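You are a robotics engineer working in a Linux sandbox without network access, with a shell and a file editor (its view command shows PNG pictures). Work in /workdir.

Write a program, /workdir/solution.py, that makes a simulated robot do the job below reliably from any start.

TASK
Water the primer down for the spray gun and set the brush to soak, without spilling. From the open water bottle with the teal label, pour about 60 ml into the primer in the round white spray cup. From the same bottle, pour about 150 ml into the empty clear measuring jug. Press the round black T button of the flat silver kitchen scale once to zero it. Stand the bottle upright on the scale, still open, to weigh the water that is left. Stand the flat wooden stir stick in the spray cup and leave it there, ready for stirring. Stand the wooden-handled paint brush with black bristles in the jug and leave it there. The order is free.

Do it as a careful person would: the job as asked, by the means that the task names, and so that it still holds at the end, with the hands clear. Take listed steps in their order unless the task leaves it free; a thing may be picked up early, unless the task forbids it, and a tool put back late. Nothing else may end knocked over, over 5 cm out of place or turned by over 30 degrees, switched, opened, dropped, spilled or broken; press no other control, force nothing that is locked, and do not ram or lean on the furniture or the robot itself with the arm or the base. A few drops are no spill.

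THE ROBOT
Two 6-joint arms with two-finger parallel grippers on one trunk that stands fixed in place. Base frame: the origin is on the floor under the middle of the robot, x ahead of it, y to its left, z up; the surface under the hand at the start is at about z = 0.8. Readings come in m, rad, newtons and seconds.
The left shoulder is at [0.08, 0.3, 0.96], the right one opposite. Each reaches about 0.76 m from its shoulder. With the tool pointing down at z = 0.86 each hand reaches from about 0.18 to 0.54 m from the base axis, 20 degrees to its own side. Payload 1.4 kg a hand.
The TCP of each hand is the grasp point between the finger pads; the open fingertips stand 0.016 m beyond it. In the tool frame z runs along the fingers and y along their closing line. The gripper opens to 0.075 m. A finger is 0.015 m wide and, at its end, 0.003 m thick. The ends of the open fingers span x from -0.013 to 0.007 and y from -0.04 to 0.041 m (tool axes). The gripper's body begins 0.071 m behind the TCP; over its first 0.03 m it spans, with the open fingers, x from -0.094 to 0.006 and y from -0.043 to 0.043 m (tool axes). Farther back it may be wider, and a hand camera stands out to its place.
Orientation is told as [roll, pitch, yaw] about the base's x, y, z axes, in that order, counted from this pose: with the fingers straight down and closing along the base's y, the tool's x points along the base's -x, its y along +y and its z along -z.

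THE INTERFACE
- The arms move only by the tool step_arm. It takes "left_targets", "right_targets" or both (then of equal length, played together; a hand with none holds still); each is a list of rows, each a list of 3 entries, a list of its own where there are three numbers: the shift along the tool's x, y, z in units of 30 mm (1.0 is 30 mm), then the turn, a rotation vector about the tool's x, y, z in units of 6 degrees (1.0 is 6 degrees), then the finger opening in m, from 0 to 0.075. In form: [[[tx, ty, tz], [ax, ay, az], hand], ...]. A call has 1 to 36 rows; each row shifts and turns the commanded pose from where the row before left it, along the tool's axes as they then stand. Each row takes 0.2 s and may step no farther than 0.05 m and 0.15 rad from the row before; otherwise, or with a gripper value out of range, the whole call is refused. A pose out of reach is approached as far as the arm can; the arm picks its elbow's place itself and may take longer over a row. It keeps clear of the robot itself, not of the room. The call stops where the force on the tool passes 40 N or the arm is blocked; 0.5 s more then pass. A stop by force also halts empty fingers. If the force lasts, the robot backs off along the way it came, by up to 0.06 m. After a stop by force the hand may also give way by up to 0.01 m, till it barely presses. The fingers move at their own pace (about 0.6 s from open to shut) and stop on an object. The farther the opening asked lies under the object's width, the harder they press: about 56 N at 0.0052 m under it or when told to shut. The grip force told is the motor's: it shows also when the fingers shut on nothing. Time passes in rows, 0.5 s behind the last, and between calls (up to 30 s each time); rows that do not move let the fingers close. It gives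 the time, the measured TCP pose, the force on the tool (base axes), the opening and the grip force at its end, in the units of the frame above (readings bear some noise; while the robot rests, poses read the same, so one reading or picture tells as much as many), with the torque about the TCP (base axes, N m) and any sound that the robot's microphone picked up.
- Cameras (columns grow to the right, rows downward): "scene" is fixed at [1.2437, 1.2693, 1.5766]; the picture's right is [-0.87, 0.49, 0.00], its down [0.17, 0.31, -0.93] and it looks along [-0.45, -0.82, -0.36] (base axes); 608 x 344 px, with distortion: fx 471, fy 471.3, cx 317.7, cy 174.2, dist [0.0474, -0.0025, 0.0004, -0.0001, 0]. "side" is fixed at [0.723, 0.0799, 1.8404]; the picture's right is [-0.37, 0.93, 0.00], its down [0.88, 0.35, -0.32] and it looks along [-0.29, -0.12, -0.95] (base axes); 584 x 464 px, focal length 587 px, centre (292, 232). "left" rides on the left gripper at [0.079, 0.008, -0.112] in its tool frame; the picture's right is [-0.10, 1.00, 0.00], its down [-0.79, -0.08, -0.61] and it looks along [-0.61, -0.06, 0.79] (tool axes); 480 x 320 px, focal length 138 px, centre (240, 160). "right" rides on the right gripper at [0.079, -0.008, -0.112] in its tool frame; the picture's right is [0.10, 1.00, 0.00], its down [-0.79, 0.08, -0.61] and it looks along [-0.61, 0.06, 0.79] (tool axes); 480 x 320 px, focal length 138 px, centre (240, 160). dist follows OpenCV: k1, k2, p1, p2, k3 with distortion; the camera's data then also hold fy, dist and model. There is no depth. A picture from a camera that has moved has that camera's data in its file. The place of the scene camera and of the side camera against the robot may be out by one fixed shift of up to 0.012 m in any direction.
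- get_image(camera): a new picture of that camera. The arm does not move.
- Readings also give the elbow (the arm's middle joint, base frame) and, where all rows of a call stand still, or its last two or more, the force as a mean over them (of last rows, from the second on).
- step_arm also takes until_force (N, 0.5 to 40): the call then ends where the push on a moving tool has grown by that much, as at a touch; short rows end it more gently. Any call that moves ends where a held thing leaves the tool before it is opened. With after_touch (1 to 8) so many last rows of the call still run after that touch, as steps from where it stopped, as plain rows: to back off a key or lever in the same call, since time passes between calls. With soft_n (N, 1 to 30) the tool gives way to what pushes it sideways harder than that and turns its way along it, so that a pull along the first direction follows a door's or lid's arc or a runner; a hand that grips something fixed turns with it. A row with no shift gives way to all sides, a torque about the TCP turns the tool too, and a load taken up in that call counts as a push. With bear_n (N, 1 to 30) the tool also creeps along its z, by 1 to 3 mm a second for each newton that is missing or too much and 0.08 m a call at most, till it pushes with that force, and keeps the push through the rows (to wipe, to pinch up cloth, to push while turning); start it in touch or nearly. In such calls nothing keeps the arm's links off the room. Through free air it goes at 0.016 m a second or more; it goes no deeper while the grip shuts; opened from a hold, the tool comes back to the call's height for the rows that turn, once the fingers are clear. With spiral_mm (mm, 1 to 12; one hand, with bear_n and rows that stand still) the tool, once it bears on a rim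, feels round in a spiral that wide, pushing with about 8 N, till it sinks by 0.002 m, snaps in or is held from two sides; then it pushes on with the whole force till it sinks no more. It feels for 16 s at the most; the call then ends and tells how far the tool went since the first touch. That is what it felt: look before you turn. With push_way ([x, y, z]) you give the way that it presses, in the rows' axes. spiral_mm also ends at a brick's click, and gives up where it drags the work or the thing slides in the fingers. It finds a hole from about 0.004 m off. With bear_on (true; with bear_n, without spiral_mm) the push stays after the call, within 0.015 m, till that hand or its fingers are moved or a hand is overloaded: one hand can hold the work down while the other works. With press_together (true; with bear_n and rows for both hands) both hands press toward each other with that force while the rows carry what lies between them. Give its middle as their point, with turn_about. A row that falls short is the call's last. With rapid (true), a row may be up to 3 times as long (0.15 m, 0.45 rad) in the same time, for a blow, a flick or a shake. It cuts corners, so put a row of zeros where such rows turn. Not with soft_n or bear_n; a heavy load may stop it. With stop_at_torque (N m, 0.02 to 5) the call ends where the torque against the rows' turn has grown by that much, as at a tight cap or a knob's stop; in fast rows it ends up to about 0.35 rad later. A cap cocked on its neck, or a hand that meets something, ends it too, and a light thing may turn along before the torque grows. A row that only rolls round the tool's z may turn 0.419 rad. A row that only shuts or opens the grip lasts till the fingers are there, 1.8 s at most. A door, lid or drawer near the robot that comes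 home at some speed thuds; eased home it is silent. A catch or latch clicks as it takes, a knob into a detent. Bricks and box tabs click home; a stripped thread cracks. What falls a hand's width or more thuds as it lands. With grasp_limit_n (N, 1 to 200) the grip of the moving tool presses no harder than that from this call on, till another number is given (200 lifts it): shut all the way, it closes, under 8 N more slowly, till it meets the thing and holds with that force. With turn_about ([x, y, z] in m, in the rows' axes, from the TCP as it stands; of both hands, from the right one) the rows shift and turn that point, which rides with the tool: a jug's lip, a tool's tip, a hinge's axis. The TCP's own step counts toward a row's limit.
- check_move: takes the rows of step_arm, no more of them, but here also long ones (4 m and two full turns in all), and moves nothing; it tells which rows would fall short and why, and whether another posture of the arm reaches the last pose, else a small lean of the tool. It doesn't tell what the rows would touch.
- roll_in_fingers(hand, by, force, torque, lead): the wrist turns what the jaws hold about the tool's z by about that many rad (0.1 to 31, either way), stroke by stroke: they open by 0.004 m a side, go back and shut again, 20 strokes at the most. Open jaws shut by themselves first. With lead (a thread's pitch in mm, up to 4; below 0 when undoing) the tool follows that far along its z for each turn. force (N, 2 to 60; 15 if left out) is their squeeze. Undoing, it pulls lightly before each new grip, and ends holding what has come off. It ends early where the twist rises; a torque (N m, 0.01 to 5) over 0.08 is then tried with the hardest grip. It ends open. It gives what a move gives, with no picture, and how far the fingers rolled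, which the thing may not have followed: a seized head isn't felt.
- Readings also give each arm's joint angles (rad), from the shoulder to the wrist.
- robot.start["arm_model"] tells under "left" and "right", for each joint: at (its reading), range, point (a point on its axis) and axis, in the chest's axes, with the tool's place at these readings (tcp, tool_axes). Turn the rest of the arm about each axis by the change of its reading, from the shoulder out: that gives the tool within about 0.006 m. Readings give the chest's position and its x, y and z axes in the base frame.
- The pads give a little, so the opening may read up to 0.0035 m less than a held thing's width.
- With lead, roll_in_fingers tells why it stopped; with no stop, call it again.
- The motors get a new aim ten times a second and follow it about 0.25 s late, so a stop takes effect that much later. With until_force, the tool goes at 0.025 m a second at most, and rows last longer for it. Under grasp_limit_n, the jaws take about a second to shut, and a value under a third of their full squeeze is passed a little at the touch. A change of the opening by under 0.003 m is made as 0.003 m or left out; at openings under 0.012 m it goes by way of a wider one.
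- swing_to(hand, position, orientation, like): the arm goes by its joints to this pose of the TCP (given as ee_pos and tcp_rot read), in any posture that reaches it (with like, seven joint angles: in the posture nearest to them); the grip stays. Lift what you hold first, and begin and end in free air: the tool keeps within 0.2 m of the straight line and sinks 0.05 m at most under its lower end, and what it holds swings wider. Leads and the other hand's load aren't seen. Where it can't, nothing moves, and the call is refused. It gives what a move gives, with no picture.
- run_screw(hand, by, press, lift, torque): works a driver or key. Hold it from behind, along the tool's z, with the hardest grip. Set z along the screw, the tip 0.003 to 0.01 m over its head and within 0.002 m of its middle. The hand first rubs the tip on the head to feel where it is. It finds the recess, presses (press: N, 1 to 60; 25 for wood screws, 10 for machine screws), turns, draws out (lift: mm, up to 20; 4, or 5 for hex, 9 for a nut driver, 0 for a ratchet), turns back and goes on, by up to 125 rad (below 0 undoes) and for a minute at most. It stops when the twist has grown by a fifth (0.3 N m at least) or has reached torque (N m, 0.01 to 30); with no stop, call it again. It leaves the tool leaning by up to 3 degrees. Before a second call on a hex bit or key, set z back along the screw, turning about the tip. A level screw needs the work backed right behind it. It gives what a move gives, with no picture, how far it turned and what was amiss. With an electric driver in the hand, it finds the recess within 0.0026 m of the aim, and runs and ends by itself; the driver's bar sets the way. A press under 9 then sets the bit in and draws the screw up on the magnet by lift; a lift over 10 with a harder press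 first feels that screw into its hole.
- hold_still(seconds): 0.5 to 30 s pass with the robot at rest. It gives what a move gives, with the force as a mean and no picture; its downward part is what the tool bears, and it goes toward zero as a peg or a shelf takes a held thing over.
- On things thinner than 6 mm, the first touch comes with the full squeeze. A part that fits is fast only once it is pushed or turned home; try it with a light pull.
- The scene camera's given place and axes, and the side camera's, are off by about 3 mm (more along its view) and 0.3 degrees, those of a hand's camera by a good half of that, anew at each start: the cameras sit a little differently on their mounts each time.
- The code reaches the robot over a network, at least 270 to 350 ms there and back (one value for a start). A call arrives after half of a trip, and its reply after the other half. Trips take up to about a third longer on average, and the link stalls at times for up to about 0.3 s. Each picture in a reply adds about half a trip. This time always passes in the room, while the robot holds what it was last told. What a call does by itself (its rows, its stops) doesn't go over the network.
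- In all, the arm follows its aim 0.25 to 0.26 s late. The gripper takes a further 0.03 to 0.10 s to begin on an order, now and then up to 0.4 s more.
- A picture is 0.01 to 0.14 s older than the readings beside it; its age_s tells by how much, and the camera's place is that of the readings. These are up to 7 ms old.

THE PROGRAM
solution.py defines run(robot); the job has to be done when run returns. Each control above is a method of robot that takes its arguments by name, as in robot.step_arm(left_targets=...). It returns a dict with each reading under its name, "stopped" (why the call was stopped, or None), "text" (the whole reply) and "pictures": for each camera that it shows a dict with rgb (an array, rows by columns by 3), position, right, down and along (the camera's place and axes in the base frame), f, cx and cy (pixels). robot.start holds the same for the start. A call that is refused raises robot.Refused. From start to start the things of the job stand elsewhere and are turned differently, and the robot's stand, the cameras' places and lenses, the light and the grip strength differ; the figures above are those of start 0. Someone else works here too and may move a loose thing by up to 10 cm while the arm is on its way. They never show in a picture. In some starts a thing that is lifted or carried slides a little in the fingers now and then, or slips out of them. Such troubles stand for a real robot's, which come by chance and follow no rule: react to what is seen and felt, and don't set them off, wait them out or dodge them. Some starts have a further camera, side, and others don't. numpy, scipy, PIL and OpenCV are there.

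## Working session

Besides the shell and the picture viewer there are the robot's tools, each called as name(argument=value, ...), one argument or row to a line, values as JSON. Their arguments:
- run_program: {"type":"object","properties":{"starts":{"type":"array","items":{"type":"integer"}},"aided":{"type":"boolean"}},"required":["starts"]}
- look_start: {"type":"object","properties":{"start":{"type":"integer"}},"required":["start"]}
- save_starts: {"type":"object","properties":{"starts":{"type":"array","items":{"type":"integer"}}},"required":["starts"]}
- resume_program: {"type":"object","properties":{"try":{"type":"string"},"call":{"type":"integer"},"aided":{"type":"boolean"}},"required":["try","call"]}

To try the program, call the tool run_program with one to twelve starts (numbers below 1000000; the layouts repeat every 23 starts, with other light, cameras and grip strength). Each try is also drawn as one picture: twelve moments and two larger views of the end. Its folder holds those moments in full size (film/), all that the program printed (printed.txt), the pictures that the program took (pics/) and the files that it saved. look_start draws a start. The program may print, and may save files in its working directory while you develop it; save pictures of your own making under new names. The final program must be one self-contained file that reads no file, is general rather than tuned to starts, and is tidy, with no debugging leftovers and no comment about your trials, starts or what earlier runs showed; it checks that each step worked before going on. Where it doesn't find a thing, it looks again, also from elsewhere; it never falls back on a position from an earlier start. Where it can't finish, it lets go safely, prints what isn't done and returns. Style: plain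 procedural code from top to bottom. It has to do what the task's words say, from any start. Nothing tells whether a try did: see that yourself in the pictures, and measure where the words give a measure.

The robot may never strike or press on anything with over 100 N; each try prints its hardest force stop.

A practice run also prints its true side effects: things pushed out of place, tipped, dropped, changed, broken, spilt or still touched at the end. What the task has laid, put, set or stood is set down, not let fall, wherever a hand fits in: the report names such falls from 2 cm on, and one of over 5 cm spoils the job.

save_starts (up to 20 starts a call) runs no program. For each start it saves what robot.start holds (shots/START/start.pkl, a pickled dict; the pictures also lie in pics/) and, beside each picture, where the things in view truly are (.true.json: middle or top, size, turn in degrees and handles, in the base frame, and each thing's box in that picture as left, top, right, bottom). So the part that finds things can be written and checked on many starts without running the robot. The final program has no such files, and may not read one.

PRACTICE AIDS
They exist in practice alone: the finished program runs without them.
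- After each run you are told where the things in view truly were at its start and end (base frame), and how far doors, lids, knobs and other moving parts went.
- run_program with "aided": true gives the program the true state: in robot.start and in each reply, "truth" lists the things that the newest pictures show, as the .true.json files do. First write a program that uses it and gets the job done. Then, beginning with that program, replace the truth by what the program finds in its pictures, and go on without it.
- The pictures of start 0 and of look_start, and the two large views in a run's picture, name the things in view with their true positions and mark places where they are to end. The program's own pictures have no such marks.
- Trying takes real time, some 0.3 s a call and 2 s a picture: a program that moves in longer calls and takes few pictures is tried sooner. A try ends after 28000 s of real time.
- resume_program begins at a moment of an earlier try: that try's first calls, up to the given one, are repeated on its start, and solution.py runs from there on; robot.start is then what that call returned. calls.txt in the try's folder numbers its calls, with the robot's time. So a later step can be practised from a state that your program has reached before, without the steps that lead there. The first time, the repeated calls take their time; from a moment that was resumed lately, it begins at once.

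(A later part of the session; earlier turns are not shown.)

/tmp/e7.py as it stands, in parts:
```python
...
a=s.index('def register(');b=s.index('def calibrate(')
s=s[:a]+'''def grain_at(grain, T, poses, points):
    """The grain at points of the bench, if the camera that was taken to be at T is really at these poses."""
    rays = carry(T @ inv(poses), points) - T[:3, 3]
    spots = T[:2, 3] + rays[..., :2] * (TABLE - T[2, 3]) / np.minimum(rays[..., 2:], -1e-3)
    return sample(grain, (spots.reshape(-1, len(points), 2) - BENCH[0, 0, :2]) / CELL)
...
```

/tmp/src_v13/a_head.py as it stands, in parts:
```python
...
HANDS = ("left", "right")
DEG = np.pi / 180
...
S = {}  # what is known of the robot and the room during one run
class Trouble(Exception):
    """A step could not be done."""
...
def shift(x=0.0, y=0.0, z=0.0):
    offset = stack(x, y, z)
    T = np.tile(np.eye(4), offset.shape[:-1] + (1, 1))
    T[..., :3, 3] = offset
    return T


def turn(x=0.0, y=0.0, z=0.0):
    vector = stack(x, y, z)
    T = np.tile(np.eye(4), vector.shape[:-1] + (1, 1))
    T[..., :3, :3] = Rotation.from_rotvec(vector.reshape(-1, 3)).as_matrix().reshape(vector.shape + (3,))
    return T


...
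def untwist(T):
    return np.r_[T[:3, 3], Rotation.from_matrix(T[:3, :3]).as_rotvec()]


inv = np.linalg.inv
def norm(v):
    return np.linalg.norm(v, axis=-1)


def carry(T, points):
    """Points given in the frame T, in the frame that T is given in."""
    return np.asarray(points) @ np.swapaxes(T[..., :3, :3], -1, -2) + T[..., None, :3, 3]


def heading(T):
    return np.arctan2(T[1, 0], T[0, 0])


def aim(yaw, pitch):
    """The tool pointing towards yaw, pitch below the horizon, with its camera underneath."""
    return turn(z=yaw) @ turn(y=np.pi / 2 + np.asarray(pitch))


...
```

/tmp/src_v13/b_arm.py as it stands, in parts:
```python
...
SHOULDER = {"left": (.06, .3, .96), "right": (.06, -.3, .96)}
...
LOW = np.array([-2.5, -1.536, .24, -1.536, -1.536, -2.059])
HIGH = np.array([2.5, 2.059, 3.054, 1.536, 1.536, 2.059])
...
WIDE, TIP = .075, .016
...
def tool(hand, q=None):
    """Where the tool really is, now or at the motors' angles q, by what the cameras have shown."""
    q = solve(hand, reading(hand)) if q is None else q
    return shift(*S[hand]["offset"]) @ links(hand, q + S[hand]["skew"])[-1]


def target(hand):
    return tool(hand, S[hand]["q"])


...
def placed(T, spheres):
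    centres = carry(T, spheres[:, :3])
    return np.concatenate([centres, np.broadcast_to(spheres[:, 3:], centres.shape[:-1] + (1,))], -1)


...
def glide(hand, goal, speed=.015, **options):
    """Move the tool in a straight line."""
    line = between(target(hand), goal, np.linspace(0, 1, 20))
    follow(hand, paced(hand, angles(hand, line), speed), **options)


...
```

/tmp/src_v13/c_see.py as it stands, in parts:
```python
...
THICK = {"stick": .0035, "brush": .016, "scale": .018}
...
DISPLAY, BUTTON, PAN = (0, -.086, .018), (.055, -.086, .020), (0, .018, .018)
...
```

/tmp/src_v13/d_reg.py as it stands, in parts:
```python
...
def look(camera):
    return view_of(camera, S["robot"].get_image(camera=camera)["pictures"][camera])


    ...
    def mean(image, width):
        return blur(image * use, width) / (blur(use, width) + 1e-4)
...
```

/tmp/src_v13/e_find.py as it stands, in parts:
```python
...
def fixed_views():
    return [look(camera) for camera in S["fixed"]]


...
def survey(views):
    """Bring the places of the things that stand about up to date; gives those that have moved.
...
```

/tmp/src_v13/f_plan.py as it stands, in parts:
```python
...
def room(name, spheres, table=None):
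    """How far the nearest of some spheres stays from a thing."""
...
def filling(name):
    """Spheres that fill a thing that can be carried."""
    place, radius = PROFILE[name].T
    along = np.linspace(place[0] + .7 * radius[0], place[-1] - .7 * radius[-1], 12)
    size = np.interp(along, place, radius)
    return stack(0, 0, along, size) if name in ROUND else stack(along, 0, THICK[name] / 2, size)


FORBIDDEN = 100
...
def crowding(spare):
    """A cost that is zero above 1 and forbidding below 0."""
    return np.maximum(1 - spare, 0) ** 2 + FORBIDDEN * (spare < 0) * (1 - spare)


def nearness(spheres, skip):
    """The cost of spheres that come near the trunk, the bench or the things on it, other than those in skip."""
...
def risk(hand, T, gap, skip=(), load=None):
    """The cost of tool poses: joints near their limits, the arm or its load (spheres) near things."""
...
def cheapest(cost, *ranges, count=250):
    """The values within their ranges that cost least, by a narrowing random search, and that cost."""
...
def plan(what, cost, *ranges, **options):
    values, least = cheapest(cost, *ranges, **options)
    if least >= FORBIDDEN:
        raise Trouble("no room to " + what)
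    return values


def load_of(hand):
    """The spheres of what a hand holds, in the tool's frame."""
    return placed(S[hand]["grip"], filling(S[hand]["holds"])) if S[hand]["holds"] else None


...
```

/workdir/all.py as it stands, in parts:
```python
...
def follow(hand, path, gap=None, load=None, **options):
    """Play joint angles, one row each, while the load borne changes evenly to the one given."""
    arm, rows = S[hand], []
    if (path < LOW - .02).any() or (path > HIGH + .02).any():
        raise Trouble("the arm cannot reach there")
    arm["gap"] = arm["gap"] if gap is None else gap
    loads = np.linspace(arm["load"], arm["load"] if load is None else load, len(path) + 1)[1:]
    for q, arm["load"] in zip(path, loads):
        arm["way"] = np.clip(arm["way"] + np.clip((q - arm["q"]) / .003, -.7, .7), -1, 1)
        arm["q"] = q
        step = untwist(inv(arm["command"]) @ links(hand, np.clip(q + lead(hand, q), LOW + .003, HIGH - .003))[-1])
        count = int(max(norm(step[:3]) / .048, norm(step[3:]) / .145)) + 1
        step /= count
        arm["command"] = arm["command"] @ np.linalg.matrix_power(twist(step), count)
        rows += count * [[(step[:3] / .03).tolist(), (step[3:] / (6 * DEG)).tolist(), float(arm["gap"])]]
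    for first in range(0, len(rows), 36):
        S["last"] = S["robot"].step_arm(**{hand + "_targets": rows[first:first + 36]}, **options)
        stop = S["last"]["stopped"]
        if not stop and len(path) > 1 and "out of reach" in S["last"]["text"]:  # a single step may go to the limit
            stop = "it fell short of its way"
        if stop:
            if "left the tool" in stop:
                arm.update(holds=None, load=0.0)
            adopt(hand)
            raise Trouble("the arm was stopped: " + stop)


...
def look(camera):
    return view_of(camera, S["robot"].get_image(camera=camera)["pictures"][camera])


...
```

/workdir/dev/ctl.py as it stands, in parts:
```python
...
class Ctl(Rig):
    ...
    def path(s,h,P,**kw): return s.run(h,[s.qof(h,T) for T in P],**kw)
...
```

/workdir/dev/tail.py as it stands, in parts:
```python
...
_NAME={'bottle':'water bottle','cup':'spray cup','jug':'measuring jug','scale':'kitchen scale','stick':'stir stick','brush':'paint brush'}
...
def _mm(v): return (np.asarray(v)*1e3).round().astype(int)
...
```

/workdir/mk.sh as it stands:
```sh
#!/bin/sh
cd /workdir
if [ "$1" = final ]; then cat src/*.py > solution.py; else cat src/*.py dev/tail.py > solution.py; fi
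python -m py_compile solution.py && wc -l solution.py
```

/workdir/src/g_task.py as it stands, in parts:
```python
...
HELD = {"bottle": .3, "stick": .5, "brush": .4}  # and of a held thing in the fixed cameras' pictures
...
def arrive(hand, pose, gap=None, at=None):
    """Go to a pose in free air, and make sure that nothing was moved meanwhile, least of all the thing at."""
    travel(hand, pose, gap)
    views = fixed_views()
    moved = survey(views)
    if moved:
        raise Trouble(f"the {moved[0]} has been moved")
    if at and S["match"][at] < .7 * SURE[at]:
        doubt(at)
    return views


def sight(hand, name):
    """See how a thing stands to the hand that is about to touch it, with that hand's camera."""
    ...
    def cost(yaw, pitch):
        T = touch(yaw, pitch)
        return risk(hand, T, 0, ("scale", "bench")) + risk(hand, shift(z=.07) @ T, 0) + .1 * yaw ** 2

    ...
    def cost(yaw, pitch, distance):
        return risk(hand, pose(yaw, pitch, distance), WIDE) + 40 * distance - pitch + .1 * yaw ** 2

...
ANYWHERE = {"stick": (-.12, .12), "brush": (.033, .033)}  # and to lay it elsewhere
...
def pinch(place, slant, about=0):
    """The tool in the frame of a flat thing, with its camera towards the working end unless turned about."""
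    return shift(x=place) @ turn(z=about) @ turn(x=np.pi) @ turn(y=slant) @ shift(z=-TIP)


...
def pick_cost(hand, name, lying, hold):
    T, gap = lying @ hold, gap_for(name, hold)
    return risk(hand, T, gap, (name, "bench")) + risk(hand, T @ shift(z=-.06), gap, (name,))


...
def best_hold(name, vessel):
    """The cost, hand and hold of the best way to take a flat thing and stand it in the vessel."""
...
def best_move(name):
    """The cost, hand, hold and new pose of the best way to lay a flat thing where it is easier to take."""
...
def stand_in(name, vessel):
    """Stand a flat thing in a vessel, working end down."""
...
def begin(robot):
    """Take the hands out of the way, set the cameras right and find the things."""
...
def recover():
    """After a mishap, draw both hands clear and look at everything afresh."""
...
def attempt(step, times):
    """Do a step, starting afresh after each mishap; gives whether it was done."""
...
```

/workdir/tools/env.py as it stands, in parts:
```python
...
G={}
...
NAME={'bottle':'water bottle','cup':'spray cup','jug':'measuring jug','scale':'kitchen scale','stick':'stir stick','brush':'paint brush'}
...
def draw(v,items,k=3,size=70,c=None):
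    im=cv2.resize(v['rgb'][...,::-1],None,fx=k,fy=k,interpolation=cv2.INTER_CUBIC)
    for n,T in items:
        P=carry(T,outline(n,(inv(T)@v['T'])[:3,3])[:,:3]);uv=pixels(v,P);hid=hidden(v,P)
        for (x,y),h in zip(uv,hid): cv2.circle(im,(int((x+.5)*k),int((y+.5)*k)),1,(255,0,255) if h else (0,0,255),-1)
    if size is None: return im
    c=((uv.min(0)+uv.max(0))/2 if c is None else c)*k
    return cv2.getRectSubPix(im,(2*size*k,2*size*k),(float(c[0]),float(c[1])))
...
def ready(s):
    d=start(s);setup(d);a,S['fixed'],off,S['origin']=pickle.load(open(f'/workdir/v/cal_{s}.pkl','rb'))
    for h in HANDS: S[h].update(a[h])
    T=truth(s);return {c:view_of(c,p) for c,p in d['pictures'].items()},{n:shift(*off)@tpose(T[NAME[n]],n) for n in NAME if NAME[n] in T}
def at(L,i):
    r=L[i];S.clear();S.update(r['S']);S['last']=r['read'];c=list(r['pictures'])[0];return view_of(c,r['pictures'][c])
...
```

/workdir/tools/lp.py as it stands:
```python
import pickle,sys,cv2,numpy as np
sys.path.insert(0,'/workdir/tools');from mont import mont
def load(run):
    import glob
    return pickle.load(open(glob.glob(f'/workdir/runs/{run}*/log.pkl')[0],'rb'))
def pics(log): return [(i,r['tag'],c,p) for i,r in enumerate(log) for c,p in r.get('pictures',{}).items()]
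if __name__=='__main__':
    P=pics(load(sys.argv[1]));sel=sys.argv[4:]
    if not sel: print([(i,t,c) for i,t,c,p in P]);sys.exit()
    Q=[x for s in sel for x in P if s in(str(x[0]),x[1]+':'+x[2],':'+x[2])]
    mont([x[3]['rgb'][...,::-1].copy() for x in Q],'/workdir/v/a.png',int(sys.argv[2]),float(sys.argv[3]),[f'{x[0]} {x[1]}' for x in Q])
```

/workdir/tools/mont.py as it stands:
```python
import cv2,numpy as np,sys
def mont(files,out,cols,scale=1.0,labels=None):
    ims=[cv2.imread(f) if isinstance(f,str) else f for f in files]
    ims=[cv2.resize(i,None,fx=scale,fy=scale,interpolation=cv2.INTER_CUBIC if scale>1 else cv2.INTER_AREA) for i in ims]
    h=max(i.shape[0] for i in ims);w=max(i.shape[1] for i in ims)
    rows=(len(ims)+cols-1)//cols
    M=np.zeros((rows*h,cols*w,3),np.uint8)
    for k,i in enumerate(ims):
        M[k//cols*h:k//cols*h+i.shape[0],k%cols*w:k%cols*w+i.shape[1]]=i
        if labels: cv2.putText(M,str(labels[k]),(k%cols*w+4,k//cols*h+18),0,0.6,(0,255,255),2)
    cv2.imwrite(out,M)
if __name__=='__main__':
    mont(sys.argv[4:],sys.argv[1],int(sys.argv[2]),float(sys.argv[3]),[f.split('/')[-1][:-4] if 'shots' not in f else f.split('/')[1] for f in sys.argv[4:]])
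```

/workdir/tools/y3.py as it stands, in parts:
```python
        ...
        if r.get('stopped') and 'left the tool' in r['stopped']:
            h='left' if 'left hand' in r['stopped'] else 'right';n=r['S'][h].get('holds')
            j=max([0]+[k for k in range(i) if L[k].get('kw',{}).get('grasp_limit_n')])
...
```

```bash
cd /workdir; n=$(grep -n "right245" runs/057_start5606/out.txt | head -1 | cut -d: -f1); tail -n +$n runs/057_start5606/out.txt | grep -v "fit all\|reg " | cut -c1-150 | head -72; python - <<'E'
import sys; sys.path.insert(0,'tools')
from env import *
L=load('057_start5606')
ims=[]
for i in (245,250):
    v=at(L,i); T=tool('right')@S['right']['grip']
    ims.append(draw(v,[('brush',T)],2,None))
    print(untwist(inv(S['right']['grip'])),S['right']['q'],S['right']['skew'])
print(S['right']['q'], L[-1]['S']['right']['q'], LOW,HIGH)
cv2.imwrite('v/a.png',np.hstack(ims))
E
```

```text
   fit brush right245 q=0.64 w=57 moved [1 0 4] [ 0.9 -2.  -1.1] | vs truth [-6  1  5] tilt 2.5/0
   fit brush right245 q=0.57 w=57 moved [-9  4 10] [ 0. -9. -0.] | vs truth [-4  0 12] tilt 9.2/0
   fit brush right245 q=0.65 w=56 moved [ 0  1 -2] [ 0.6  1.4 -0.9] | vs truth [-4  1 10] tilt 7.9/0
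   fit brush right245 q=0.59 w=57 moved [12 -5  5] [ 0.  -3.8  0. ] | vs truth [-6  0  6] tilt 4.0/0
   fit brush right245 q=0.66 w=55 moved [1 1 2] [ 0.8 -1.2 -1.3] | vs truth [-4  1  9] tilt 5.3/0
   fit brush right245 q=0.22 w=77 moved [-1  1 -5] [-0.  7. -0.] | vs truth [ 26 -12  -3] tilt 6.8/0
   fit brush right245 q=0.24 w=73 moved [0 0 0] [ 2.1 -0.1  0.7] | vs truth [ 26 -12  -3] tilt 7.2/0
   fit brush right245 q=0.26 w=35 moved [-3  1 -2] [ 0.  1. -0.] | vs truth [-42  16   0] tilt 0.9/0
   fit brush right245 q=0.26 w=35 moved [0 0 0] [0.1 0.2 0.2] | vs truth [-42  16  -1] tilt 1.0/0
 plan [1.255 0.264] cost 0.24
 plan bent cost 0.82
   r #247 n=48 at [ 0.488 -0.144  1.171] err [ 2 -1 -3] [-0.3  0.3 -0.4] op 0.0301 38.6 F [-1.5, -0.3, -2.1]
 survey sca 0.71/127[-4 -5] bot 0.55/208[-7 -6] cup 0.62/151[-6 -3] jug 0.49/195 
 fit brush right250 q=0.70 w=56 moved [1 4 1] [0.6 4.4 0. ] | vs truth [-10  -8   4] tilt 78.9/83
 fit brush right250 q=0.73 w=58 moved [  0   2 -11] [-0.1  6.2 -0.1] | vs truth [-10  -7   3] tilt 80.7/83
 fit brush right250 q=0.73 w=60 moved [ 0  1 -1] [-0.4  1.2 -0.3] | vs truth [-10  -6   3] tilt 81.9/83
 fit brush right250 q=0.65 w=57 moved [ 1  9 12] [-0.1  3.5 -0.1] | vs truth [-10  -6   3] tilt 78.0/83
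 fit brush right250 q=0.70 w=58 moved [0 0 0] [-0.   2.1 -0. ] | vs truth [-10  -6   3] tilt 80.1/83
 fit brush right250 q=0.26 w=77 moved [ 1  5 -7] [-0.2  8.4 -0.1] | vs truth [-8  3 31] tilt 82.9/83
 fit brush right250 q=0.26 w=77 moved [ 0  1 -1] [ 0.1  0.2 -0.5] | vs truth [-8  4 30] tilt 83.2/83
 fit brush right250 q=0.22 w=43 moved [ 4 14 13] [-0.1  4.4 -0.1] | vs truth [ -9  -7 -19] tilt 79.0/83
 fit brush right250 q=0.51 w=60 moved [-1  3 17] [-1.3 -1.2 -0.9] | vs truth [-11  -4  -1] tilt 77.8/83
 fit brush side248+scene249 q=0.43 w=118 moved [  5  16 -17] [-0.2  2.   0. ] | vs truth [ -5   9 -14] tilt 80.9/83
 fit brush side248+scene249 q=0.43 w=120 moved [  3  13 -34] [-0.   2.1 -0.1] | vs truth [ -7   7 -18] tilt 81.0/83
 fit brush side248+scene249 q=0.43 w=120 moved [-1  0 -1] [-0.  -0.3  0.1] | vs truth [ -7   7 -20] tilt 80.7/83
 fit brush side248+scene249 q=0.42 w=119 moved [  4  16 -15] [-0.   1.8 -0. ] | vs truth [ -7   6 -22] tilt 80.7/83
 fit brush side248+scene249 q=0.43 w=119 moved [0 0 0] [ 0.1 -0.   0. ] | vs truth [ -7   6 -22] tilt 80.7/83
 fit brush side248+scene249 q=0.42 w=124 moved [13 16 -7] [-0.2 10.  -0.3] | vs truth [ 5 16 33] tilt 88.9/83
 fit brush side248+scene249 q=0.43 w=125 moved [1 0 1] [-0.5 -0.1  1. ] | vs truth [ 5 16 33] tilt 88.8/83
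 fit brush side248+scene249 q=0.42 w=119 moved [ 4 20  7] [-0.   1.9 -0. ] | vs truth [ -8   6 -25] tilt 80.8/83
 fit brush side248+scene249 q=0.42 w=120 moved [0 1 3] [ 0.1 -0.1  0.2] | vs truth [ -7   7 -21] tilt 80.7/83
   r #251 n=6 at [ 0.486 -0.154  1.164] err [ 0  0 -4] [-0.   0.7  0. ] op 0.0301 38.9 F [-2.5, -0.1, -2.6]
 fit brush side252+scene253 q=0.45 w=114 moved [ -1  -3 -10] [ 0.5  1.1 -0.2] | vs truth [ -5   4 -25] tilt 75.7/77
 fit brush side252+scene253 q=0.45 w=113 moved [ -3  -6 -23] [-0.  1. -0.] | vs truth [ -6   4 -26] tilt 75.6/77
 fit brush side252+scene253 q=0.46 w=116 moved [-1 -2 -6] [ 0.4 -0.3 -0.2] | vs truth [ -8   2 -32] tilt 75.4/77
 fit brush side252+scene253 q=0.44 w=116 moved [-2 -2 -9] [-0.   0.8 -0. ] | vs truth [ -8   1 -35] tilt 75.4/77
 fit brush side252+scene253 q=0.45 w=116 moved [-1  0  0] [ 0.1 -0.  -0.2] | vs truth [ -9   1 -35] tilt 75.4/77
 fit brush side252+scene253 q=0.43 w=113 moved [ 1 -2 -5] [-0.   2.3 -0.1] | vs truth [-1 13 16] tilt 76.9/77
 fit brush side252+scene253 q=0.46 w=113 moved [ 0 -1 -3] [ 1.4 -0.4  0.7] | vs truth [-1 12 12] tilt 76.5/77
 fit brush side252+scene253 q=0.44 w=116 moved [-2  3 10] [-0.   0.5 -0. ] | vs truth [ -9   0 -40] tilt 75.1/77
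 fit brush side252+scene253 q=0.44 w=116 moved [-1  0  0] [ 0.1  0.  -0.2] | vs truth [-10   0 -39] tilt 75.2/77
 TROUBLE the arm cannot reach there
> recover #254 t=687.3 real=2311
 plan [0. 0.] cost 0.00
 > park left #254 t=687.3 real=2311
 plan [0.    0.023] cost 3555.01
 TROUBLE the arm cannot reach there
> recover #254 t=687.3 real=2311
 plan [0. 0.] cost 0.00
 > park left #254 t=687.3 real=2312
 plan [0.    0.023] cost 3555.01
 TROUBLE the arm cannot reach there
> put_back #254 t=687.3 real=2312
 > recover #254 t=687.3 real=2312
  plan [0. 0.] cost 0.00
  > park left #254 t=687.3 real=2312
  plan [0.    0.023] cost 3555.01
  TROUBLE the arm cannot reach there
 TROUBLE the arm cannot reach there
> recover #254 t=687.3 real=2312
 plan [0. 0.] cost 0.00
 > park left #254 t=687.3 real=2312
 plan [0.    0.023] cost 3555.01
 TROUBLE the arm cannot reach there
> recover #254 t=687.3 real=2313
 plan [0. 0.] cost 0.00
 > park left #254 t=687.3 real=2313
 plan [0.    0.023] cost 3555.01
 TROUBLE the arm cannot reach there
> put_back #254 t=687.3 real=2313
 > recover #254 t=687.3 real=2313
  plan [0. 0.] cost 0.00
[-0.082  0.     0.017  3.128  0.     0.289] [-0.158  0.649  1.466  1.168 -0.027  0.206] [0.    0.    0.    0.046 0.073 0.029]
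[-0.081 -0.001  0.016  3.119  0.031  0.234] [ 0.103  0.361  0.927  1.076  0.926 -0.798] [0.    0.    0.    0.046 0.073 0.029]
[ 0.103  0.361  0.927  1.076  0.926 -0.798] [ 0.106  0.483  0.675  1.346  0.849 -0.91 ] [-2.5   -1.536  0.24  -1.536 -1.536 -2.059] [2.5   2.059 3.054 1.536 1.536 2.059]
```

View /workdir/v/a.png

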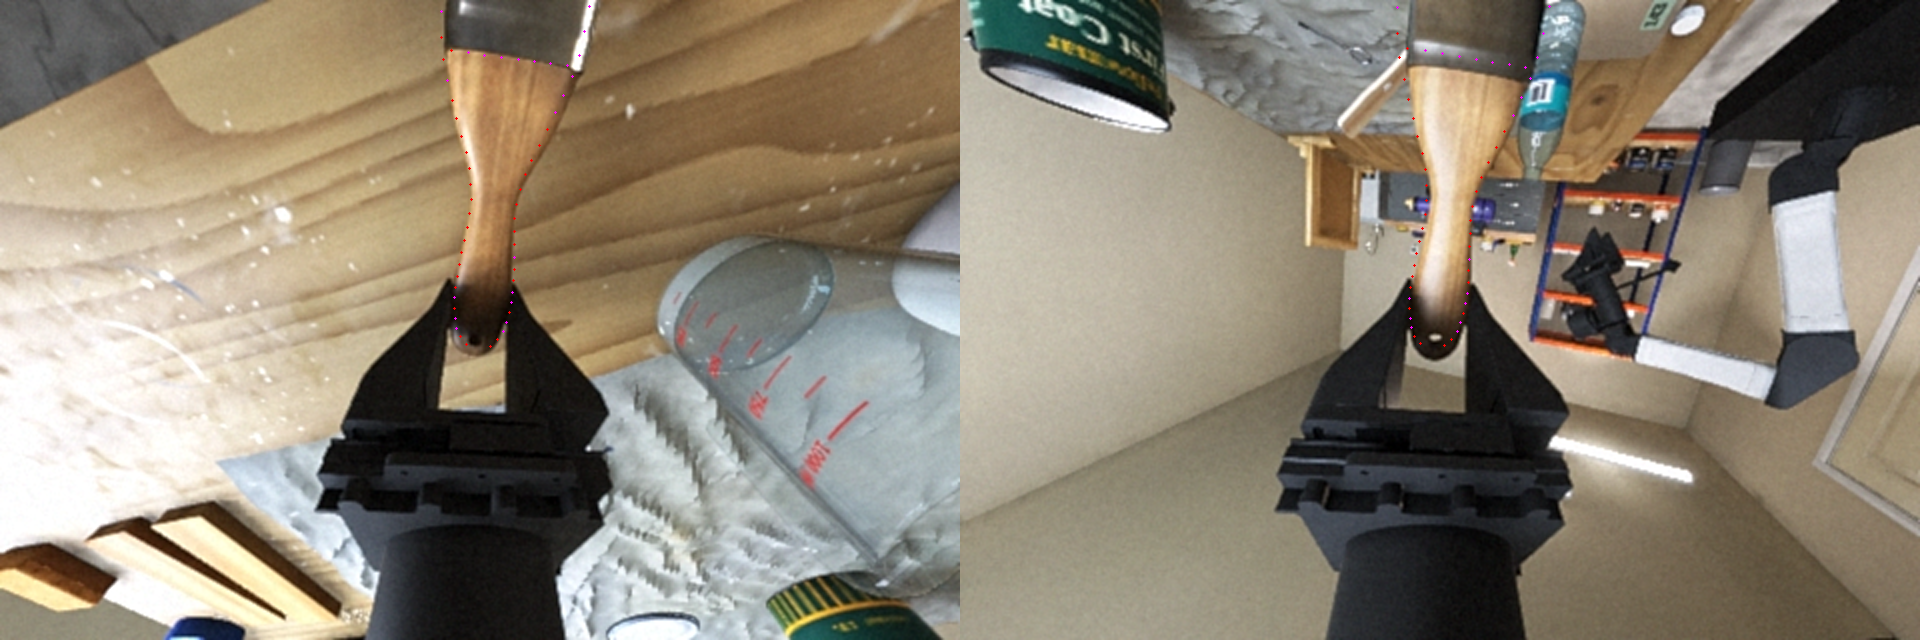

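```bash
cd /workdir; cat > tools/s1.py <<'E'
from env import *
for f in sorted(glob.glob('runs/0[45]*/out.txt')):
    if 'left the tool' not in open(f).read(): continue
    try: L=pickle.load(open(f.replace('out.txt','log.pkl'),'rb'))
    except Exception: continue
    for i,r in enumerate(L):
        if r.get('stopped') and 'left the tool' in r['stopped']:
            h='left' if 'left hand' in r['stopped'] else 'right';n=r['S'][h]['holds']
            if n=='bottle' or not n: continue
            t=next((x for q in L[i:] for x in q.get('truth',[]) if x['name']==NAME[n] and q['tag']=='get_image'),None)
            v='jug' if n=='brush' else 'cup'
            print(f[5:-8],n,h[0],'from',r['S']['things'][n][:2,3],'hand',r[h+'_ee_pos'],'ves',r['S']['things'][v][:2,3],'->',t and (t['centre'],t['yaw']),t and round(min(norm(np.array(t['centre'][:2])-SHOULDER[k][:2]) for k in HANDS),2))
    del L
E
timeout 550 python tools/s1.py
```

```text
040_start4601 brush r from [ 0.418 -0.219] hand [0.3793, -0.2214, 0.8626] ves [ 0.568 -0.106] -> None None
043_start4607 brush r from [ 0.326 -0.26 ] hand [0.2858, -0.2645, 0.8667] ves [ 0.486 -0.114] -> ([0.315, -0.264, 0.808], 180.0) 0.26
043_start4632 stick l from [0.359 0.079] hand [0.3858, 0.1115, 0.8878] ves [0.552 0.071] -> ([0.366, 0.069, 0.811], -95.0) 0.38
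049_start5200 stick l from [0.339 0.07 ] hand [0.37, -0.0008, 0.9174] ves [0.481 0.079] -> ([0.356, 0.023, 0.802], 94.0) 0.41
049_start5210 brush r from [ 0.369 -0.216] hand [0.3368, -0.2147, 0.8668] ves [ 0.582 -0.112] -> ([0.359, -0.221, 0.808], 178.0) 0.31
049_start5216 stick l from [0.369 0.179] hand [0.386, 0.1381, 0.9371] ves [0.497 0.149] -> ([0.184, 0.062, 0.002], 99.0) 0.27
051_start5305 brush r from [ 0.373 -0.227] hand [0.4238, -0.2659, 0.861] ves [ 0.546 -0.088] -> ([0.359, -0.215, 0.808], 140.0) 0.31
052_start5326 brush r from [ 0.401 -0.251] hand [0.449, -0.3284, 0.8574] ves [ 0.608 -0.124] -> ([0.403, -0.258, 0.808], 122.0) 0.35
053_start5408 brush r from [ 0.362 -0.249] hand [0.4679, -0.3797, 0.8977] ves [ 0.559 -0.151] -> ([0.404, -0.302, 0.808], 128.0) 0.34
053_start5417 brush r from [ 0.396 -0.26 ] hand [0.4398, -0.3317, 0.8595] ves [ 0.595 -0.105] -> ([0.395, -0.268, 0.808], 133.0) 0.34
053_start5417 brush r from [ 0.404 -0.261] hand [0.4524, -0.3288, 0.8611] ves [ 0.595 -0.106] -> ([0.398, -0.271, 0.808], 132.0) 0.34
054_start5511 stick l from [0.417 0.039] hand [0.461, 0.1231, 0.9717] ves [0.531 0.031] -> ([0.408, 0.063, 0.813], -102.0) 0.42
057_start5605 brush r from [ 0.351 -0.222] hand [0.3455, -0.2647, 0.8962] ves [ 0.571 -0.21 ] -> ([0.363, -0.25, 0.808], 172.0) 0.31
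057_start5605 brush r from [ 0.427 -0.295] hand [0.4811, -0.3487, 0.8623] ves [ 0.571 -0.21 ] -> ([0.417, -0.293, 0.808], 137.0) 0.36
057_start6009 brush r from [ 0.483 -0.211] hand [0.4983, -0.2172, 0.9653] ves [ 0.617 -0.079] -> ([0.514, -0.233, 0.808], 150.0) 0.46
```

```bash
cd /workdir; python - <<'E'
import sys
sys.path.insert(0,'tools'); from sub import sub
sub('B','''def reading(hand):''','''def beyond_reach(q):
    return ((q < LOW - .02) | (q > HIGH + .02)).any(-1)


def reading(hand):''')
sub('B','''    if (path < LOW - .02).any() or (path > HIGH + .02).any():''','''    if beyond_reach(path).any():''')
sub('F','''    return 3 * crowding(spare).sum(-1) + nearness(spheres, skip)''','''    return 3 * crowding(spare).sum(-1) + nearness(spheres, skip) + 1000 * FORBIDDEN * beyond_reach(q[0])''')
sub('F','''def plan(what, cost, *ranges, **options):
    values, least = cheapest(cost, *ranges, **options)
    if least >= FORBIDDEN:''','''def plan(what, cost, *ranges, limit=FORBIDDEN, **options):
    values, least = cheapest(cost, *ranges, **options)
    if least >= limit:''')
sub('F','''    if cost(*bends[:, None])[0] > .3:
        bends = plan("move the arm", cost, *18 * [(-.6, .6)], count=120)
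''','''    if cost(*bends[:, None])[0] > .3:
        cramped = risk(hand, target(hand), arm["gap"], (arm["holds"],), load_of(hand))  # it has to get out of there
        bends = plan("move the arm", cost, *18 * [(-.6, .6)], limit=FORBIDDEN + 3 * cramped, count=120)
''')
sub('G','''    spread, least = np.array([.007, .004, .005, .02, .04, .02]), HELD[name]
    if views is None:
        views, spread, least = [look(hand)], np.array([.006, .001, .002, .04, .04, .03]), 1.4 * least
    if name == "bottle":
        spread[[3, 5]] = 0
''','''    spread, least, slides = np.array([.007, .004, .005, .02, .04, .02]), HELD[name], (-.012, .012, -.036, .036)
    if views is None:
        views, spread, least = [look(hand)], np.array([.006, .001, .002, .04, .04, .03]), 1.4 * least
    elif name == "bottle":
        spread[[3, 5]] = 0
    else:  # from afar, a flat thing's ends are too faint to show a slide
        spread[0], slides = .002, ()
''')
sub('G','''    for slide in (-.012, .012, -.036, .036):''','''    for slide in slides:''')
E
grep -n "check_hold" src/*.py
cat > tools/s2.py <<'E'
import re,glob,numpy as np
for n in ('stick','brush'):
    H=[];F=[]
    for f in sorted(glob.glob('runs/05[2-7]*/out.txt')):
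        ls=open(f).read().split('\n');last=None
        for a,b in zip(ls,ls[1:]):
            m=re.match(rf' ?fit {n} (\S+) q=(\S+) w=(\d+) moved \[(.*?)\].*vs truth \[(.*?)\] tilt (\S+)/(\S+)',a)
            if m and m[1]!=last and float(m[7])>50:
                (F if 'scene' in m[1] else H).append((float(m[2]),*map(int,m[4].split()),*map(int,m[5].split())))
            if m: last=m[1]
    for k,X in (('hand',H),('fixed',F)):
        X=np.array(X);print(n,k,len(X),'q',np.percentile(X[:,0],[2,10,50]),'moved z',np.percentile(X[:,3],[0,5,50,95,100]),'err z',np.percentile(X[:,6],[0,5,50,95,100]),'|xy moved|',np.percentile(np.hypot(X[:,1],X[:,2]),[50,90,100]).round())
E
python tools/s2.py
```

```text
src/g_task.py:83:def check_hold(hand, views=None):
src/g_task.py:290:    check_hold(hand, fixed_views())
src/g_task.py:309:    check_hold(hand, arrive(hand, shift(z=.045) @ stand(yaw), at=at))
src/g_task.py:358:    check_hold(hand, arrive(hand, tipped(first, *way), at=vessel))
src/g_task.py:476:    check_hold(hand)
src/g_task.py:557:    check_hold(hand)
src/g_task.py:558:    check_hold(hand, views)
src/g_task.py:560:    check_hold(hand, fixed_views())
stick hand 44 q [0.5676 0.73   0.92  ] moved z [-13.    -4.55   0.     2.     8.  ] err z [-18.    -8.    -1.     3.85   8.  ] |xy moved| [3. 5. 9.]
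stick fixed 92 q [0.3174 0.551  0.74  ] moved z [-21.    -8.45  -1.     4.9   12.  ] err z [-131.    -18.25   -3.      2.9    58.  ] |xy moved| [ 3.  8. 16.]
brush hand 44 q [0.608 0.69  0.75 ] moved z [-3.  -2.7  0.5  2.   5. ] err z [-30.  -3.   2.   6.   7.] |xy moved| [2. 4. 7.]
brush fixed 130 q [0.1516 0.24   0.53  ] moved z [-17. -13.  -1.   0.  13.] err z [-104. -100.   -9.   -4.   10.] |xy moved| [ 4. 12. 22.]
```

```bash
cd /workdir; python - <<'E'
import sys
sys.path.insert(0,'tools'); from sub import sub
sub('G','''def take_flat(name, vessel):
''','''def drag(name):
    """Draw a flat thing to where there is room to take it, under the tips of the shut fingers."""
    lying, middle, options = S["things"][name], np.mean(ANYWHERE[name]), []
    part = np.linspace(0, 1, 4)[:, None]

    def touch(yaw, pitch, x=0.0, y=0.0):
        spot = carry(S["things"][name], [(middle, 0, THICK[name])])[0]
        return shift(x, y) @ shift(*spot) @ aim(yaw, pitch) @ shift(x=-.005, z=-TIP)

    for hand in HANDS:
        def cost(yaw, pitch, x, y):
            T, new = touch(yaw, pitch, part * x, part * y), shift(part[1:] * x, part[1:] * y) @ lying
            later = [pick_cost(taker, name, new[-1], pinch(middle, 0, about)) for taker in HANDS for about in (0, np.pi)]
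            return ((risk(hand, T, 0, (name, "bench")) + risk(hand, shift(z=.05) @ T, 0)).mean(0) + np.min(later, 0)
                    + nearness(placed(new, filling(name)), (name, "bench")).mean(0) + 50 * (x ** 2 + y ** 2))
        way, least = cheapest(cost, (-1.5, 1.5), (.8, 1.45), (min(S["front"] - lying[0, 3], 0), .1), (-.2, .2))
        options.append((least, hand, way))
    least, hand, (yaw, pitch, x, y) = min(options)
    if least >= FORBIDDEN or np.hypot(x, y) < .01:
        return
    arrive(hand, shift(z=.05) @ touch(yaw, pitch), 0)
    sight(hand, name)
    glide(hand, shift(z=.015) @ touch(yaw, pitch))
    glide(hand, shift(z=-.01) @ touch(yaw, pitch), .008)
    glide(hand, shift(x, y) @ target(hand), .008)
    glide(hand, shift(z=.06) @ target(hand))
    S["things"][name] = shift(x, y) @ S["things"][name]


def take_flat(name, vessel):
''')
sub('G','''    if least >= FORBIDDEN:
        raise Trouble(f"no room to take the {name}")
''','''    if least >= FORBIDDEN:
        drag(name)
        raise Trouble(f"there was no room to take the {name}")
''')
sub('G','''    S["things"].clear()
    survey(views)
''','''    S["things"].clear()
    survey(views)
    S["front"] = min([T[0, 3] for T in S["things"].values()], default=1)  # the bench is known to come this near
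''')
sub('T',"'lay','put_back'","'lay','drag','put_back'")
E
cat > dev/fresh.txt <<'E'
def _fresh(robot):
    pics={c:robot.get_image(camera=c)['pictures'][c] for c in ('side','scene','left','right')}
    robot.start={**robot.start,'pictures':pics}
    g=globals(); old=g['glide']; g['glide']=lambda *a,**k:None
    begin(robot); g['glide']=old
    S['origin']=np.zeros(3)
E
cat dev/fresh.txt > dev/resume.py; cat >> dev/resume.py <<'E'
def _run(robot):
    _fresh(robot)
    S['things'].pop('stick',None);S['filled']['stick']='cup';S['poured']['jug']=149;S['front']=.469
    print(attempt(lambda:stand_in('brush','jug'),5))
E
./mk.sh; tail -32 runs/056_start6009/calls.txt | tr '\n' ';'
```

```text
1812 solution.py
299 888.8 s get_image;300 891.8 s step_arm;301 892.2 s get_image;302 895.5 s step_arm;303 896.9 s step_arm;304 898.6 s step_arm;305 900.1 s step_arm;306 901.9 s step_arm;307 904.8 s step_arm;308 905.1 s get_image;309 914.5 s step_arm;310 915.9 s step_arm;311 919.7 s step_arm;312 920.8 s swing_to;313 921.1 s get_image;314 921.7 s get_image;315 936.1 s get_image;316 936.6 s get_image;317 947.1 s get_image;318 947.7 s get_image;319 958.0 s get_image;320 958.6 s get_image;321 968.9 s get_image;322 969.4 s get_image;323 980.3 s get_image;324 980.9 s get_image;325 991.9 s get_image;326 992.5 s get_image;327 1002.9 s get_image;328 1003.4 s get_image;329 1012.5 s get_image;330 1013.1 s get_image;
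```

resume_program(
  try="056_start6009",
  call=313,
  aided=true,
)

```text
start 6009: the program ran to its end; ended at 1120 s after 75 calls; force stops 0; side effects: none; picture: runs/058_start6009/film.png
truly, at the start (base frame, m): kitchen scale tare button middle [0.504, 0.225, 0.819], slid to -0.0 (shut 0.0, open 0.002); water bottle middle [0.75, 0.052, 0.9], turned -29.0 degrees; spray cup middle [0.585, 0.085, 0.859], turned 93.0 degrees; measuring jug middle [0.593, -0.089, 0.872], turned -161.0 degrees; kitchen scale pan top [0.608, 0.28, 0.818], turned -90.0 degrees; stir stick middle [0.47, 0.08, 0.802], turned -90.0 degrees; paint brush middle [0.469, -0.215, 0.808], turned -180.0 degrees; water bottle cap middle [0.46, 0.32, 0.805], turned -90.0 degrees; kitchen scale middle [0.59, 0.28, 0.809], turned -90.0 degrees
truly, at the end (base frame, m): kitchen scale tare button middle [0.504, 0.225, 0.819], slid to -0.0 (shut 0.0, open 0.002); water bottle middle [0.601, 0.29, 0.917], turned 114.0 degrees; spray cup middle [0.585, 0.085, 0.859], turned 93.0 degrees; measuring jug middle [0.593, -0.089, 0.872], turned -161.0 degrees; kitchen scale pan top [0.608, 0.28, 0.818], turned -90.0 degrees; stir stick middle [0.606, 0.045, 0.937], turned 118.0 degrees; paint brush middle [0.637, -0.061, 0.908], turned -129.0 degrees; water bottle cap middle [0.46, 0.32, 0.805], turned -90.0 degrees; kitchen scale middle [0.59, 0.28, 0.809], turned -90.0 degrees
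truly, parts that move: kitchen scale tare button slides from 0 (shut) to 2 (open) mm: -0 at the start, -0 to 1.1 on the way, -0 at the end
Mishap: there was no room to take the brush
True
```

```bash
cd /workdir; n=$(grep -n "> drag" runs/058_start6009/out.txt | head -1 | cut -d: -f1); tail -n +$n runs/058_start6009/out.txt | grep -v "fit all\|reg \|fit brush" | cut -c1-170 | head -36
```

```text
  > drag brush #11 t=926.4 real=2428
   plan [-0.857  0.8   -0.147  0.2  ] cost 101805.67
   plan [ 0.728  0.84  -0.063 -0.002] cost 0.20
     r #11 n=19 at [ 0.606 -0.341  0.881] err [1 0 1] [-0.3 -0.2  0.1] op 0.0 12.3 F [-10.9, 1.6, -0.3]
   survey sca 0.52/131[ 9 12] bot 0.50/223[9 1] cup 0.51/138[10  1] jug 0.40/180 bru 0.61/98[10  6] 
   cal right None [34 -3 -8] [5.8 0.3 4.4] q=0.64
     r #15 n=5 at [ 0.606 -0.34   0.846] err [ 0  0 -1] [ 0.2 -0.2  0.2] op 0.0 12.7 F [1.2, -1.0, 2.0]
     r #16 n=7 at [ 0.606 -0.34   0.821] err [3 0 6] [-0.  -1.3  0.2] op 0.0 13.1 F [-1.6, -0.1, 4.3]
     r #17 n=14 at [ 0.543 -0.342  0.821] err [ 8 -1  7] [ 0.  -2.4  0.3] op 0.0 12.7 F [7.1, -0.8, 1.1]
     r #18 n=9 at [ 0.543 -0.342  0.881] err [-1  1  0] [0.6 0.1 0.3] op 0.0 12.8 F [-0.2, 0.9, -1.9]
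  TROUBLE there was no room to take the brush
 TROUBLE there was no room to take the brush
> recover #19 t=978.5 real=2488
 plan [0. 0.] cost 0.00
 > park left #19 t=978.5 real=2488
   r #19 n=1 at [ 0.543 -0.342  0.881] err [-1  1  1] [0.4 0.3 0.4] op 0.025 0.0 F [-0.8, 0.1, -2.9]
 plan [0. 0.] cost 0.00
 > park right #20 t=979.9 real=2490
    r #20 n=18 at [ 0.29 -0.45  1.05] err [-2  1  0] [-0.3 -0.  -0.1] op 0.025 0.1 F [2.2, -1.2, 1.9]
 survey sca 0.52/131>0.52[ 9 12] bot 0.50/223>0.50[9 1] cup 0.49/138>0.49[10  1] jug 0.44/180>0.44 bru 0.24/114>0.55[11  7] ['brush']
> stand_in brush jug #24 t=985.6 real=2506
 > take_flat brush jug #24 t=985.6 real=2506
  plan [-0.065 -0.08  -0.044  0.1  ] cost 250547.30
  plan [-0.065 -0.08   0.82   0.24 ] cost 201594.50
  plan [ 0.033 -0.35   0.313 -0.706  0.     0.179] cost 413549.48
  plan [ 0.033  0.35   0.218 -0.962  0.     0.13 ] cost 412098.38
  plan [ 0.033 -0.141  0.22  -0.995  0.     0.02 ] cost 5.99
  plan [ 0.033 -0.025  0.216 -0.85   0.     0.055] cost 201593.63
  > pick right brush #24 t=985.6 real=2508
   plan bent cost 0.23
     r #24 n=18 at [ 0.551 -0.323  0.875] err [-1  0  1] [ 0.1  0.3 -0.2] op 0.0668 0.1 F [-8.9, 0.8, -0.7]
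   survey sca 0.53/131[ 9 12] bot 0.51/223[9 1] cup 0.52/138[10  1] jug 0.39/180 bru 0.49/75[12  5] 
   cal right None [34 -2 -8] [5.8 0.2 4.3] q=0.65
     r #28 n=6 at [ 0.556 -0.329  0.841] err [ 1  1 -1] [ 0.1 -0.  -0. ] op 0.0668 0.0 F [3.1, 1.1, 1.5]
   cal right None [33  0 -8] [5.6 0.3 4.1] q=0.64
     r #30 n=7 at [ 0.559 -0.332  0.809] err [1 1 3] [ 0.  -0.2  0.1] op 0.0665 0.1 F [0.1, 1.9, 4.6]
```

```bash
cd /workdir; grep -l "no room to take the stick" runs/*/printed.txt; grep -h "has been moved" runs/*/printed.txt | sort | uniq -c; cat tools/dry.py | head -50
cat > tools/s3.py <<'E'
from env import *
# what the other worker did: jumps in truth while not held
for f in sorted(glob.glob('runs/0[3-5]*/printed.txt')):
    if 'has been moved' not in open(f).read(): continue
    try: L=pickle.load(open(f.replace('printed.txt','log.pkl'),'rb'))
    except Exception: continue
    for a,b in zip(L,L[1:]):
        for n,N in NAME.items():
            p,q=a['tr'].get(N),b['tr'].get(N)
            if p and q and not any(b['S'].get(h,{}).get('holds')==n for h in HANDS) and abs(p['centre'][2]-q['centre'][2])<.003 and norm(np.subtract(p['centre'],q['centre']))>.02 and not any(b['S'].get(h,{}).get('holds') for h in HANDS)*0:
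                print(f[5:18],n,p['centre'],p['yaw'],'->',q['centre'],q['yaw'])
E
timeout 500 python tools/s3.py | grep -v bottle | head -40
```

```text
      1     raise Trouble(f"the {moved[0]} has been moved")
      1 <run_path>.Trouble: the bottle has been moved
     16 Mishap: the brush has been moved
      1 Mishap: the cup has been moved
      3 Mishap: the jug has been moved
      9 Mishap: the stick has been moved
# kinematic dry run of the whole job on true layouts
from env import *
import traceback
log=[];cur=['']
def fake_follow(hand,path,gap=None,load=None,**o):
    if (path<LOW-.02).any() or (path>HIGH+.02).any(): raise Trouble('reach '+str(path.min(0).round(2))+str(path.max(0).round(2)))
    a=S[hand];a['q']=path[-1];a['gap']=a['gap'] if gap is None else np.ravel(gap)[-1]
    Q=np.stack([path,solve(hand,shift(*-S['origin'])@tool(hand,path))]).reshape(-1,6);M.append(np.minimum(Q-LOW,HIGH-Q).min(0))
    if '-c' in sys.argv:
        B=body(hand,tool(hand,path),a['gap']);oh=HANDS[hand=='left'];B2=body(oh,tool(oh),WIDE)
        if a['holds']: B=np.concatenate([B,placed(tool(hand,path),load_of(hand))],-2)
        C.append([(norm(B[:,:,None,:3]-B2[:,:3])-B[:,:,None,3]-B2[:,3]).min(),(norm(B[...,:2]-(-.035,0))-.03-B[...,3]).min(),(norm(np.maximum(B[...,[0,2]]-TRUNK,0))-B[...,3]).min()])
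    if a['holds']:
        n=a['holds'];P=tool(hand,path)@a['grip'];e=S['things']['scale'][0,3]-.19;c=carry(P,[(0,0,.08)] if n=='bottle' else [(0,0,0),(HALF[n][0],0,0),(-HALF[n][0],0,0)])
        O.setdefault(n,[]).extend(np.c_[c[:,0,0]-e,c[:,:,0].min(1)-e,c[:,0,2]-TABLE])
    T=links(hand,path[-1])[-1];a['command']=T
    T=shift(z=max(0,TABLE-(tool(hand,path[-1])@(0,0,TIP,1))[2]))@T
    S['last']={**S['last'],hand+'_ee_pos':T[:3,3],hand+'_tcp_rot':Rotation.from_matrix((T@DOWN)[:3,:3]).as_euler('xyz'),'text':'click',hand+'_opening':a['gap'] or W[0]}
C=[];W=[.055];g=[0];M=[];O={}
class R:
    Refused=KeyError
    def swing_to(s,**k): return S['last']

_ch=cheapest
def ch(cost,*r,**k):
    v,c=_ch(cost,*r,**k);log.append((sys._getframe(1).f_code.co_name if sys._getframe(1).f_code.co_name!='plan' else sys._getframe(2).f_code.co_name,v,c));return v,c
_shut=shut
def sh(hand,name,force,widths): W[0]=np.mean(widths);_shut(hand,name,force,widths)
G.update(follow=fake_follow,cheapest=ch,shut=sh,look=lambda c:{},fixed_views=lambda:[],survey=lambda v:[],sight=lambda *a:None,check_hold=lambda *a:None,seek=lambda *a:(None,0),
  fit=lambda *a:(None,),read_display=lambda *a:round(g[0]))
_pour=pour
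def po(v):
    _pour(v)
    if S['pouring']: g[0]-=round(S['pouring'][1])
G['pour']=po
def synth(s):
    r=np.random.default_rng(s);_,T=ready(s%23);off=T['scale'][:3,3]-tpose(truth(s%23)['kitchen scale'],'scale')[:3,3]
    while True:
        sc=np.array([r.choice([.44,.49,.54,.59]),r.choice([.13,.18,.23,.28,.33])]);u=r.uniform
        P=dict(bottle=(u(.15,.30),u(-.23,-.02)),cup=(u(-.05,.085),u(-.225,-.17)),jug=(u(-.01,.085),u(-.475,-.345)),stick=(u(-.17,-.09),u(-.285,-.15)))
        d=lambda a,b:norm(np.subtract(P[a],P[b]))
        yaw=r.choice([-90,90])+np.clip(r.normal(0,10),-25,25)
        N={n:shift(*sc+p,TABLE)for n,p in P.items()};N['stick']=N['stick']@turn(z=yaw*DEG)
        for n in('scale','brush'): N[n]=shift(*sc-(T['scale'][:2,3]))@T[n]@shift(z=-off[2])
        S['things']=N;F=placed(N['stick'],filling('stick'))
        if .63<norm(sc+P['bottle']-(.08,.3))<.745 and d('bottle','cup')>.115 and d('cup','jug')>.155 and d('bottle','jug')>.12 and min(room(n,F) for n in('cup','jug','scale','brush'))>.005 and F[:,0].min()>sc[0]-.2: break
    print('   ',s,sc,{n:np.round(p,3).tolist() for n,p in P.items()},round(yaw),round(norm(sc+P['bottle']-(.08,.3)),3))
    return {n:shift(*off)@p for n,p in N.items()}
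verbose='-v' in sys.argv
for s in [int(x) for x in sys.argv[1:] if x[0]!='-']:
043_start4613 brush [0.419, -0.265, 0.808] -180.0 -> [0.463, -0.211, 0.808] 179.0
043_start4650 brush [0.369, -0.265, 0.808] -180.0 -> [0.397, -0.334, 0.808] -174.0
052_start5332 brush [0.399, -0.242, 0.808] 125.0 -> [0.435, -0.299, 0.808] 125.0
052_start5332 brush [0.435, -0.299, 0.808] 125.0 -> [0.45, -0.322, 0.808] 124.0
052_start5335 brush [0.469, -0.315, 0.808] -180.0 -> [0.528, -0.365, 0.808] -176.0
052_start5342 brush [0.469, -0.215, 0.808] -180.0 -> [0.518, -0.265, 0.808] -178.0
052_start5342 brush [0.518, -0.265, 0.808] -178.0 -> [0.533, -0.28, 0.808] -179.0
053_start5417 brush [0.369, -0.215, 0.808] -180.0 -> [0.405, -0.286, 0.808] -174.0
```

```bash
cd /workdir; cat > tools/s4.py <<'E'
from env import *
for k in ('arrive','sight','glide'): G[k]=lambda *a,**k:None
k=int(sys.argv[1]);rng=np.random.default_rng(k)
def chain(name,vessel):
    o=''
    for _ in range(4):
        least=best_hold(name,vessel)[0]
        if least>=FORBIDDEN:
            c,_,_,_,ly=best_move(name)
            if c+2<FORBIDDEN:
                S['things'][name]=ly;o+='M';least=best_hold(name,vessel)[0]
        if least<FORBIDDEN: return o+'ok'
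        b=S['things'][name];drag(name)
        if b is S['things'][name]:
            if not o.endswith('M'): return o+'FAIL'
        else: o+='D'
    return o+'FAIL'
for it in range(int(sys.argv[2])):
    s=int(rng.integers(23));_,T=ready(s);name,vessel=(('stick','cup'),('brush','jug'))[it%2];kind=it//2%2
    S['things']=dict(T);S['front']=min(t[0,3] for t in T.values())
    S['things']['bottle']=shift(*carry(T['scale'],[PAN])[0])
    if name=='brush': del S['things']['stick'];S['filled']['stick']='cup'
    e=T['scale'][0,3]-.19
    while True:
        r,a=rng.uniform(.04,.16 if kind else .1),rng.uniform(0,6.28);yaw=rng.normal(0,.7 if kind else .1)
        N=shift(r*np.cos(a),r*np.sin(a))@T[name]@turn(z=yaw);F=placed(N,filling(name))
        if min(room(n,F) for n in S['things'] if n!=name)>0 and N[0,3]>e+.02: break
    S['things'][name]=N
    print(s,name,'slip' if kind else 'moved',N[:2,3],round(heading(N)/DEG),'rooms',[round(float(room(n,F)),3) for n in('cup','jug','scale')],chain(name,vessel),flush=True)
E
(OMP_NUM_THREADS=1 timeout 560 python tools/s4.py 0 400 > v/s4_0.txt 2>&1 &); OMP_NUM_THREADS=1 timeout 560 python tools/s4.py 1 400 > v/s4_1.txt 2>&1; cat v/s4_?.txt | awk '{print $2,$3,$NF}' | sort | uniq -c; grep -h FAIL v/s4_?.txt
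```

```text
      4 brush moved DMok
      1 brush moved Dok
     84 brush moved Mok
    111 brush moved ok
      2 brush slip DMok
     13 brush slip Dok
     70 brush slip Mok
    115 brush slip ok
     11 stick moved Dok
     16 stick moved Mok
    173 stick moved ok
      9 stick slip Dok
      3 stick slip FAIL
     34 stick slip Mok
    154 stick slip ok
14 stick slip [0.553 0.107] -167 rooms [0.001, 0.201, 0.006] FAIL
22 stick slip [ 0.55  -0.125] 2 rooms [0.03, 0.004, 0.204] FAIL
20 stick slip [ 0.491 -0.088] 179 rooms [0.051, 0.004, 0.214] FAIL
```

```bash
cd /workdir; cat > dev/resume.py <<'E'
def _run(robot):
    begin(robot);g=globals();old=g['pick_cost']
    for name,d in (('stick',(0,-.05)),('stick',(.03,.03)),('brush',(.06,-.04)),('brush',(-.05,0))):
        goal=S['things'][name][:2,3]+d
        g['pick_cost']=lambda h,n,new,hold:2000*((new[...,:2,3]-goal)**2).sum(-1)
        fixed_views();a=dict(_TR[_NAME[name]]);b=S['things'][name][:2,3]
        try: drag(name)
        except Trouble as e: print(e)
        m=S['things'][name][:2,3]-b
        recover();c=_TR[_NAME[name]]
        print(name,'meant',_mm(m),'did',_mm(np.subtract(c['centre'],a['centre'])),a['yaw'],c['yaw'])
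    g['pick_cost']=old
E
./mk.sh
```

```text
1812 solution.py
```

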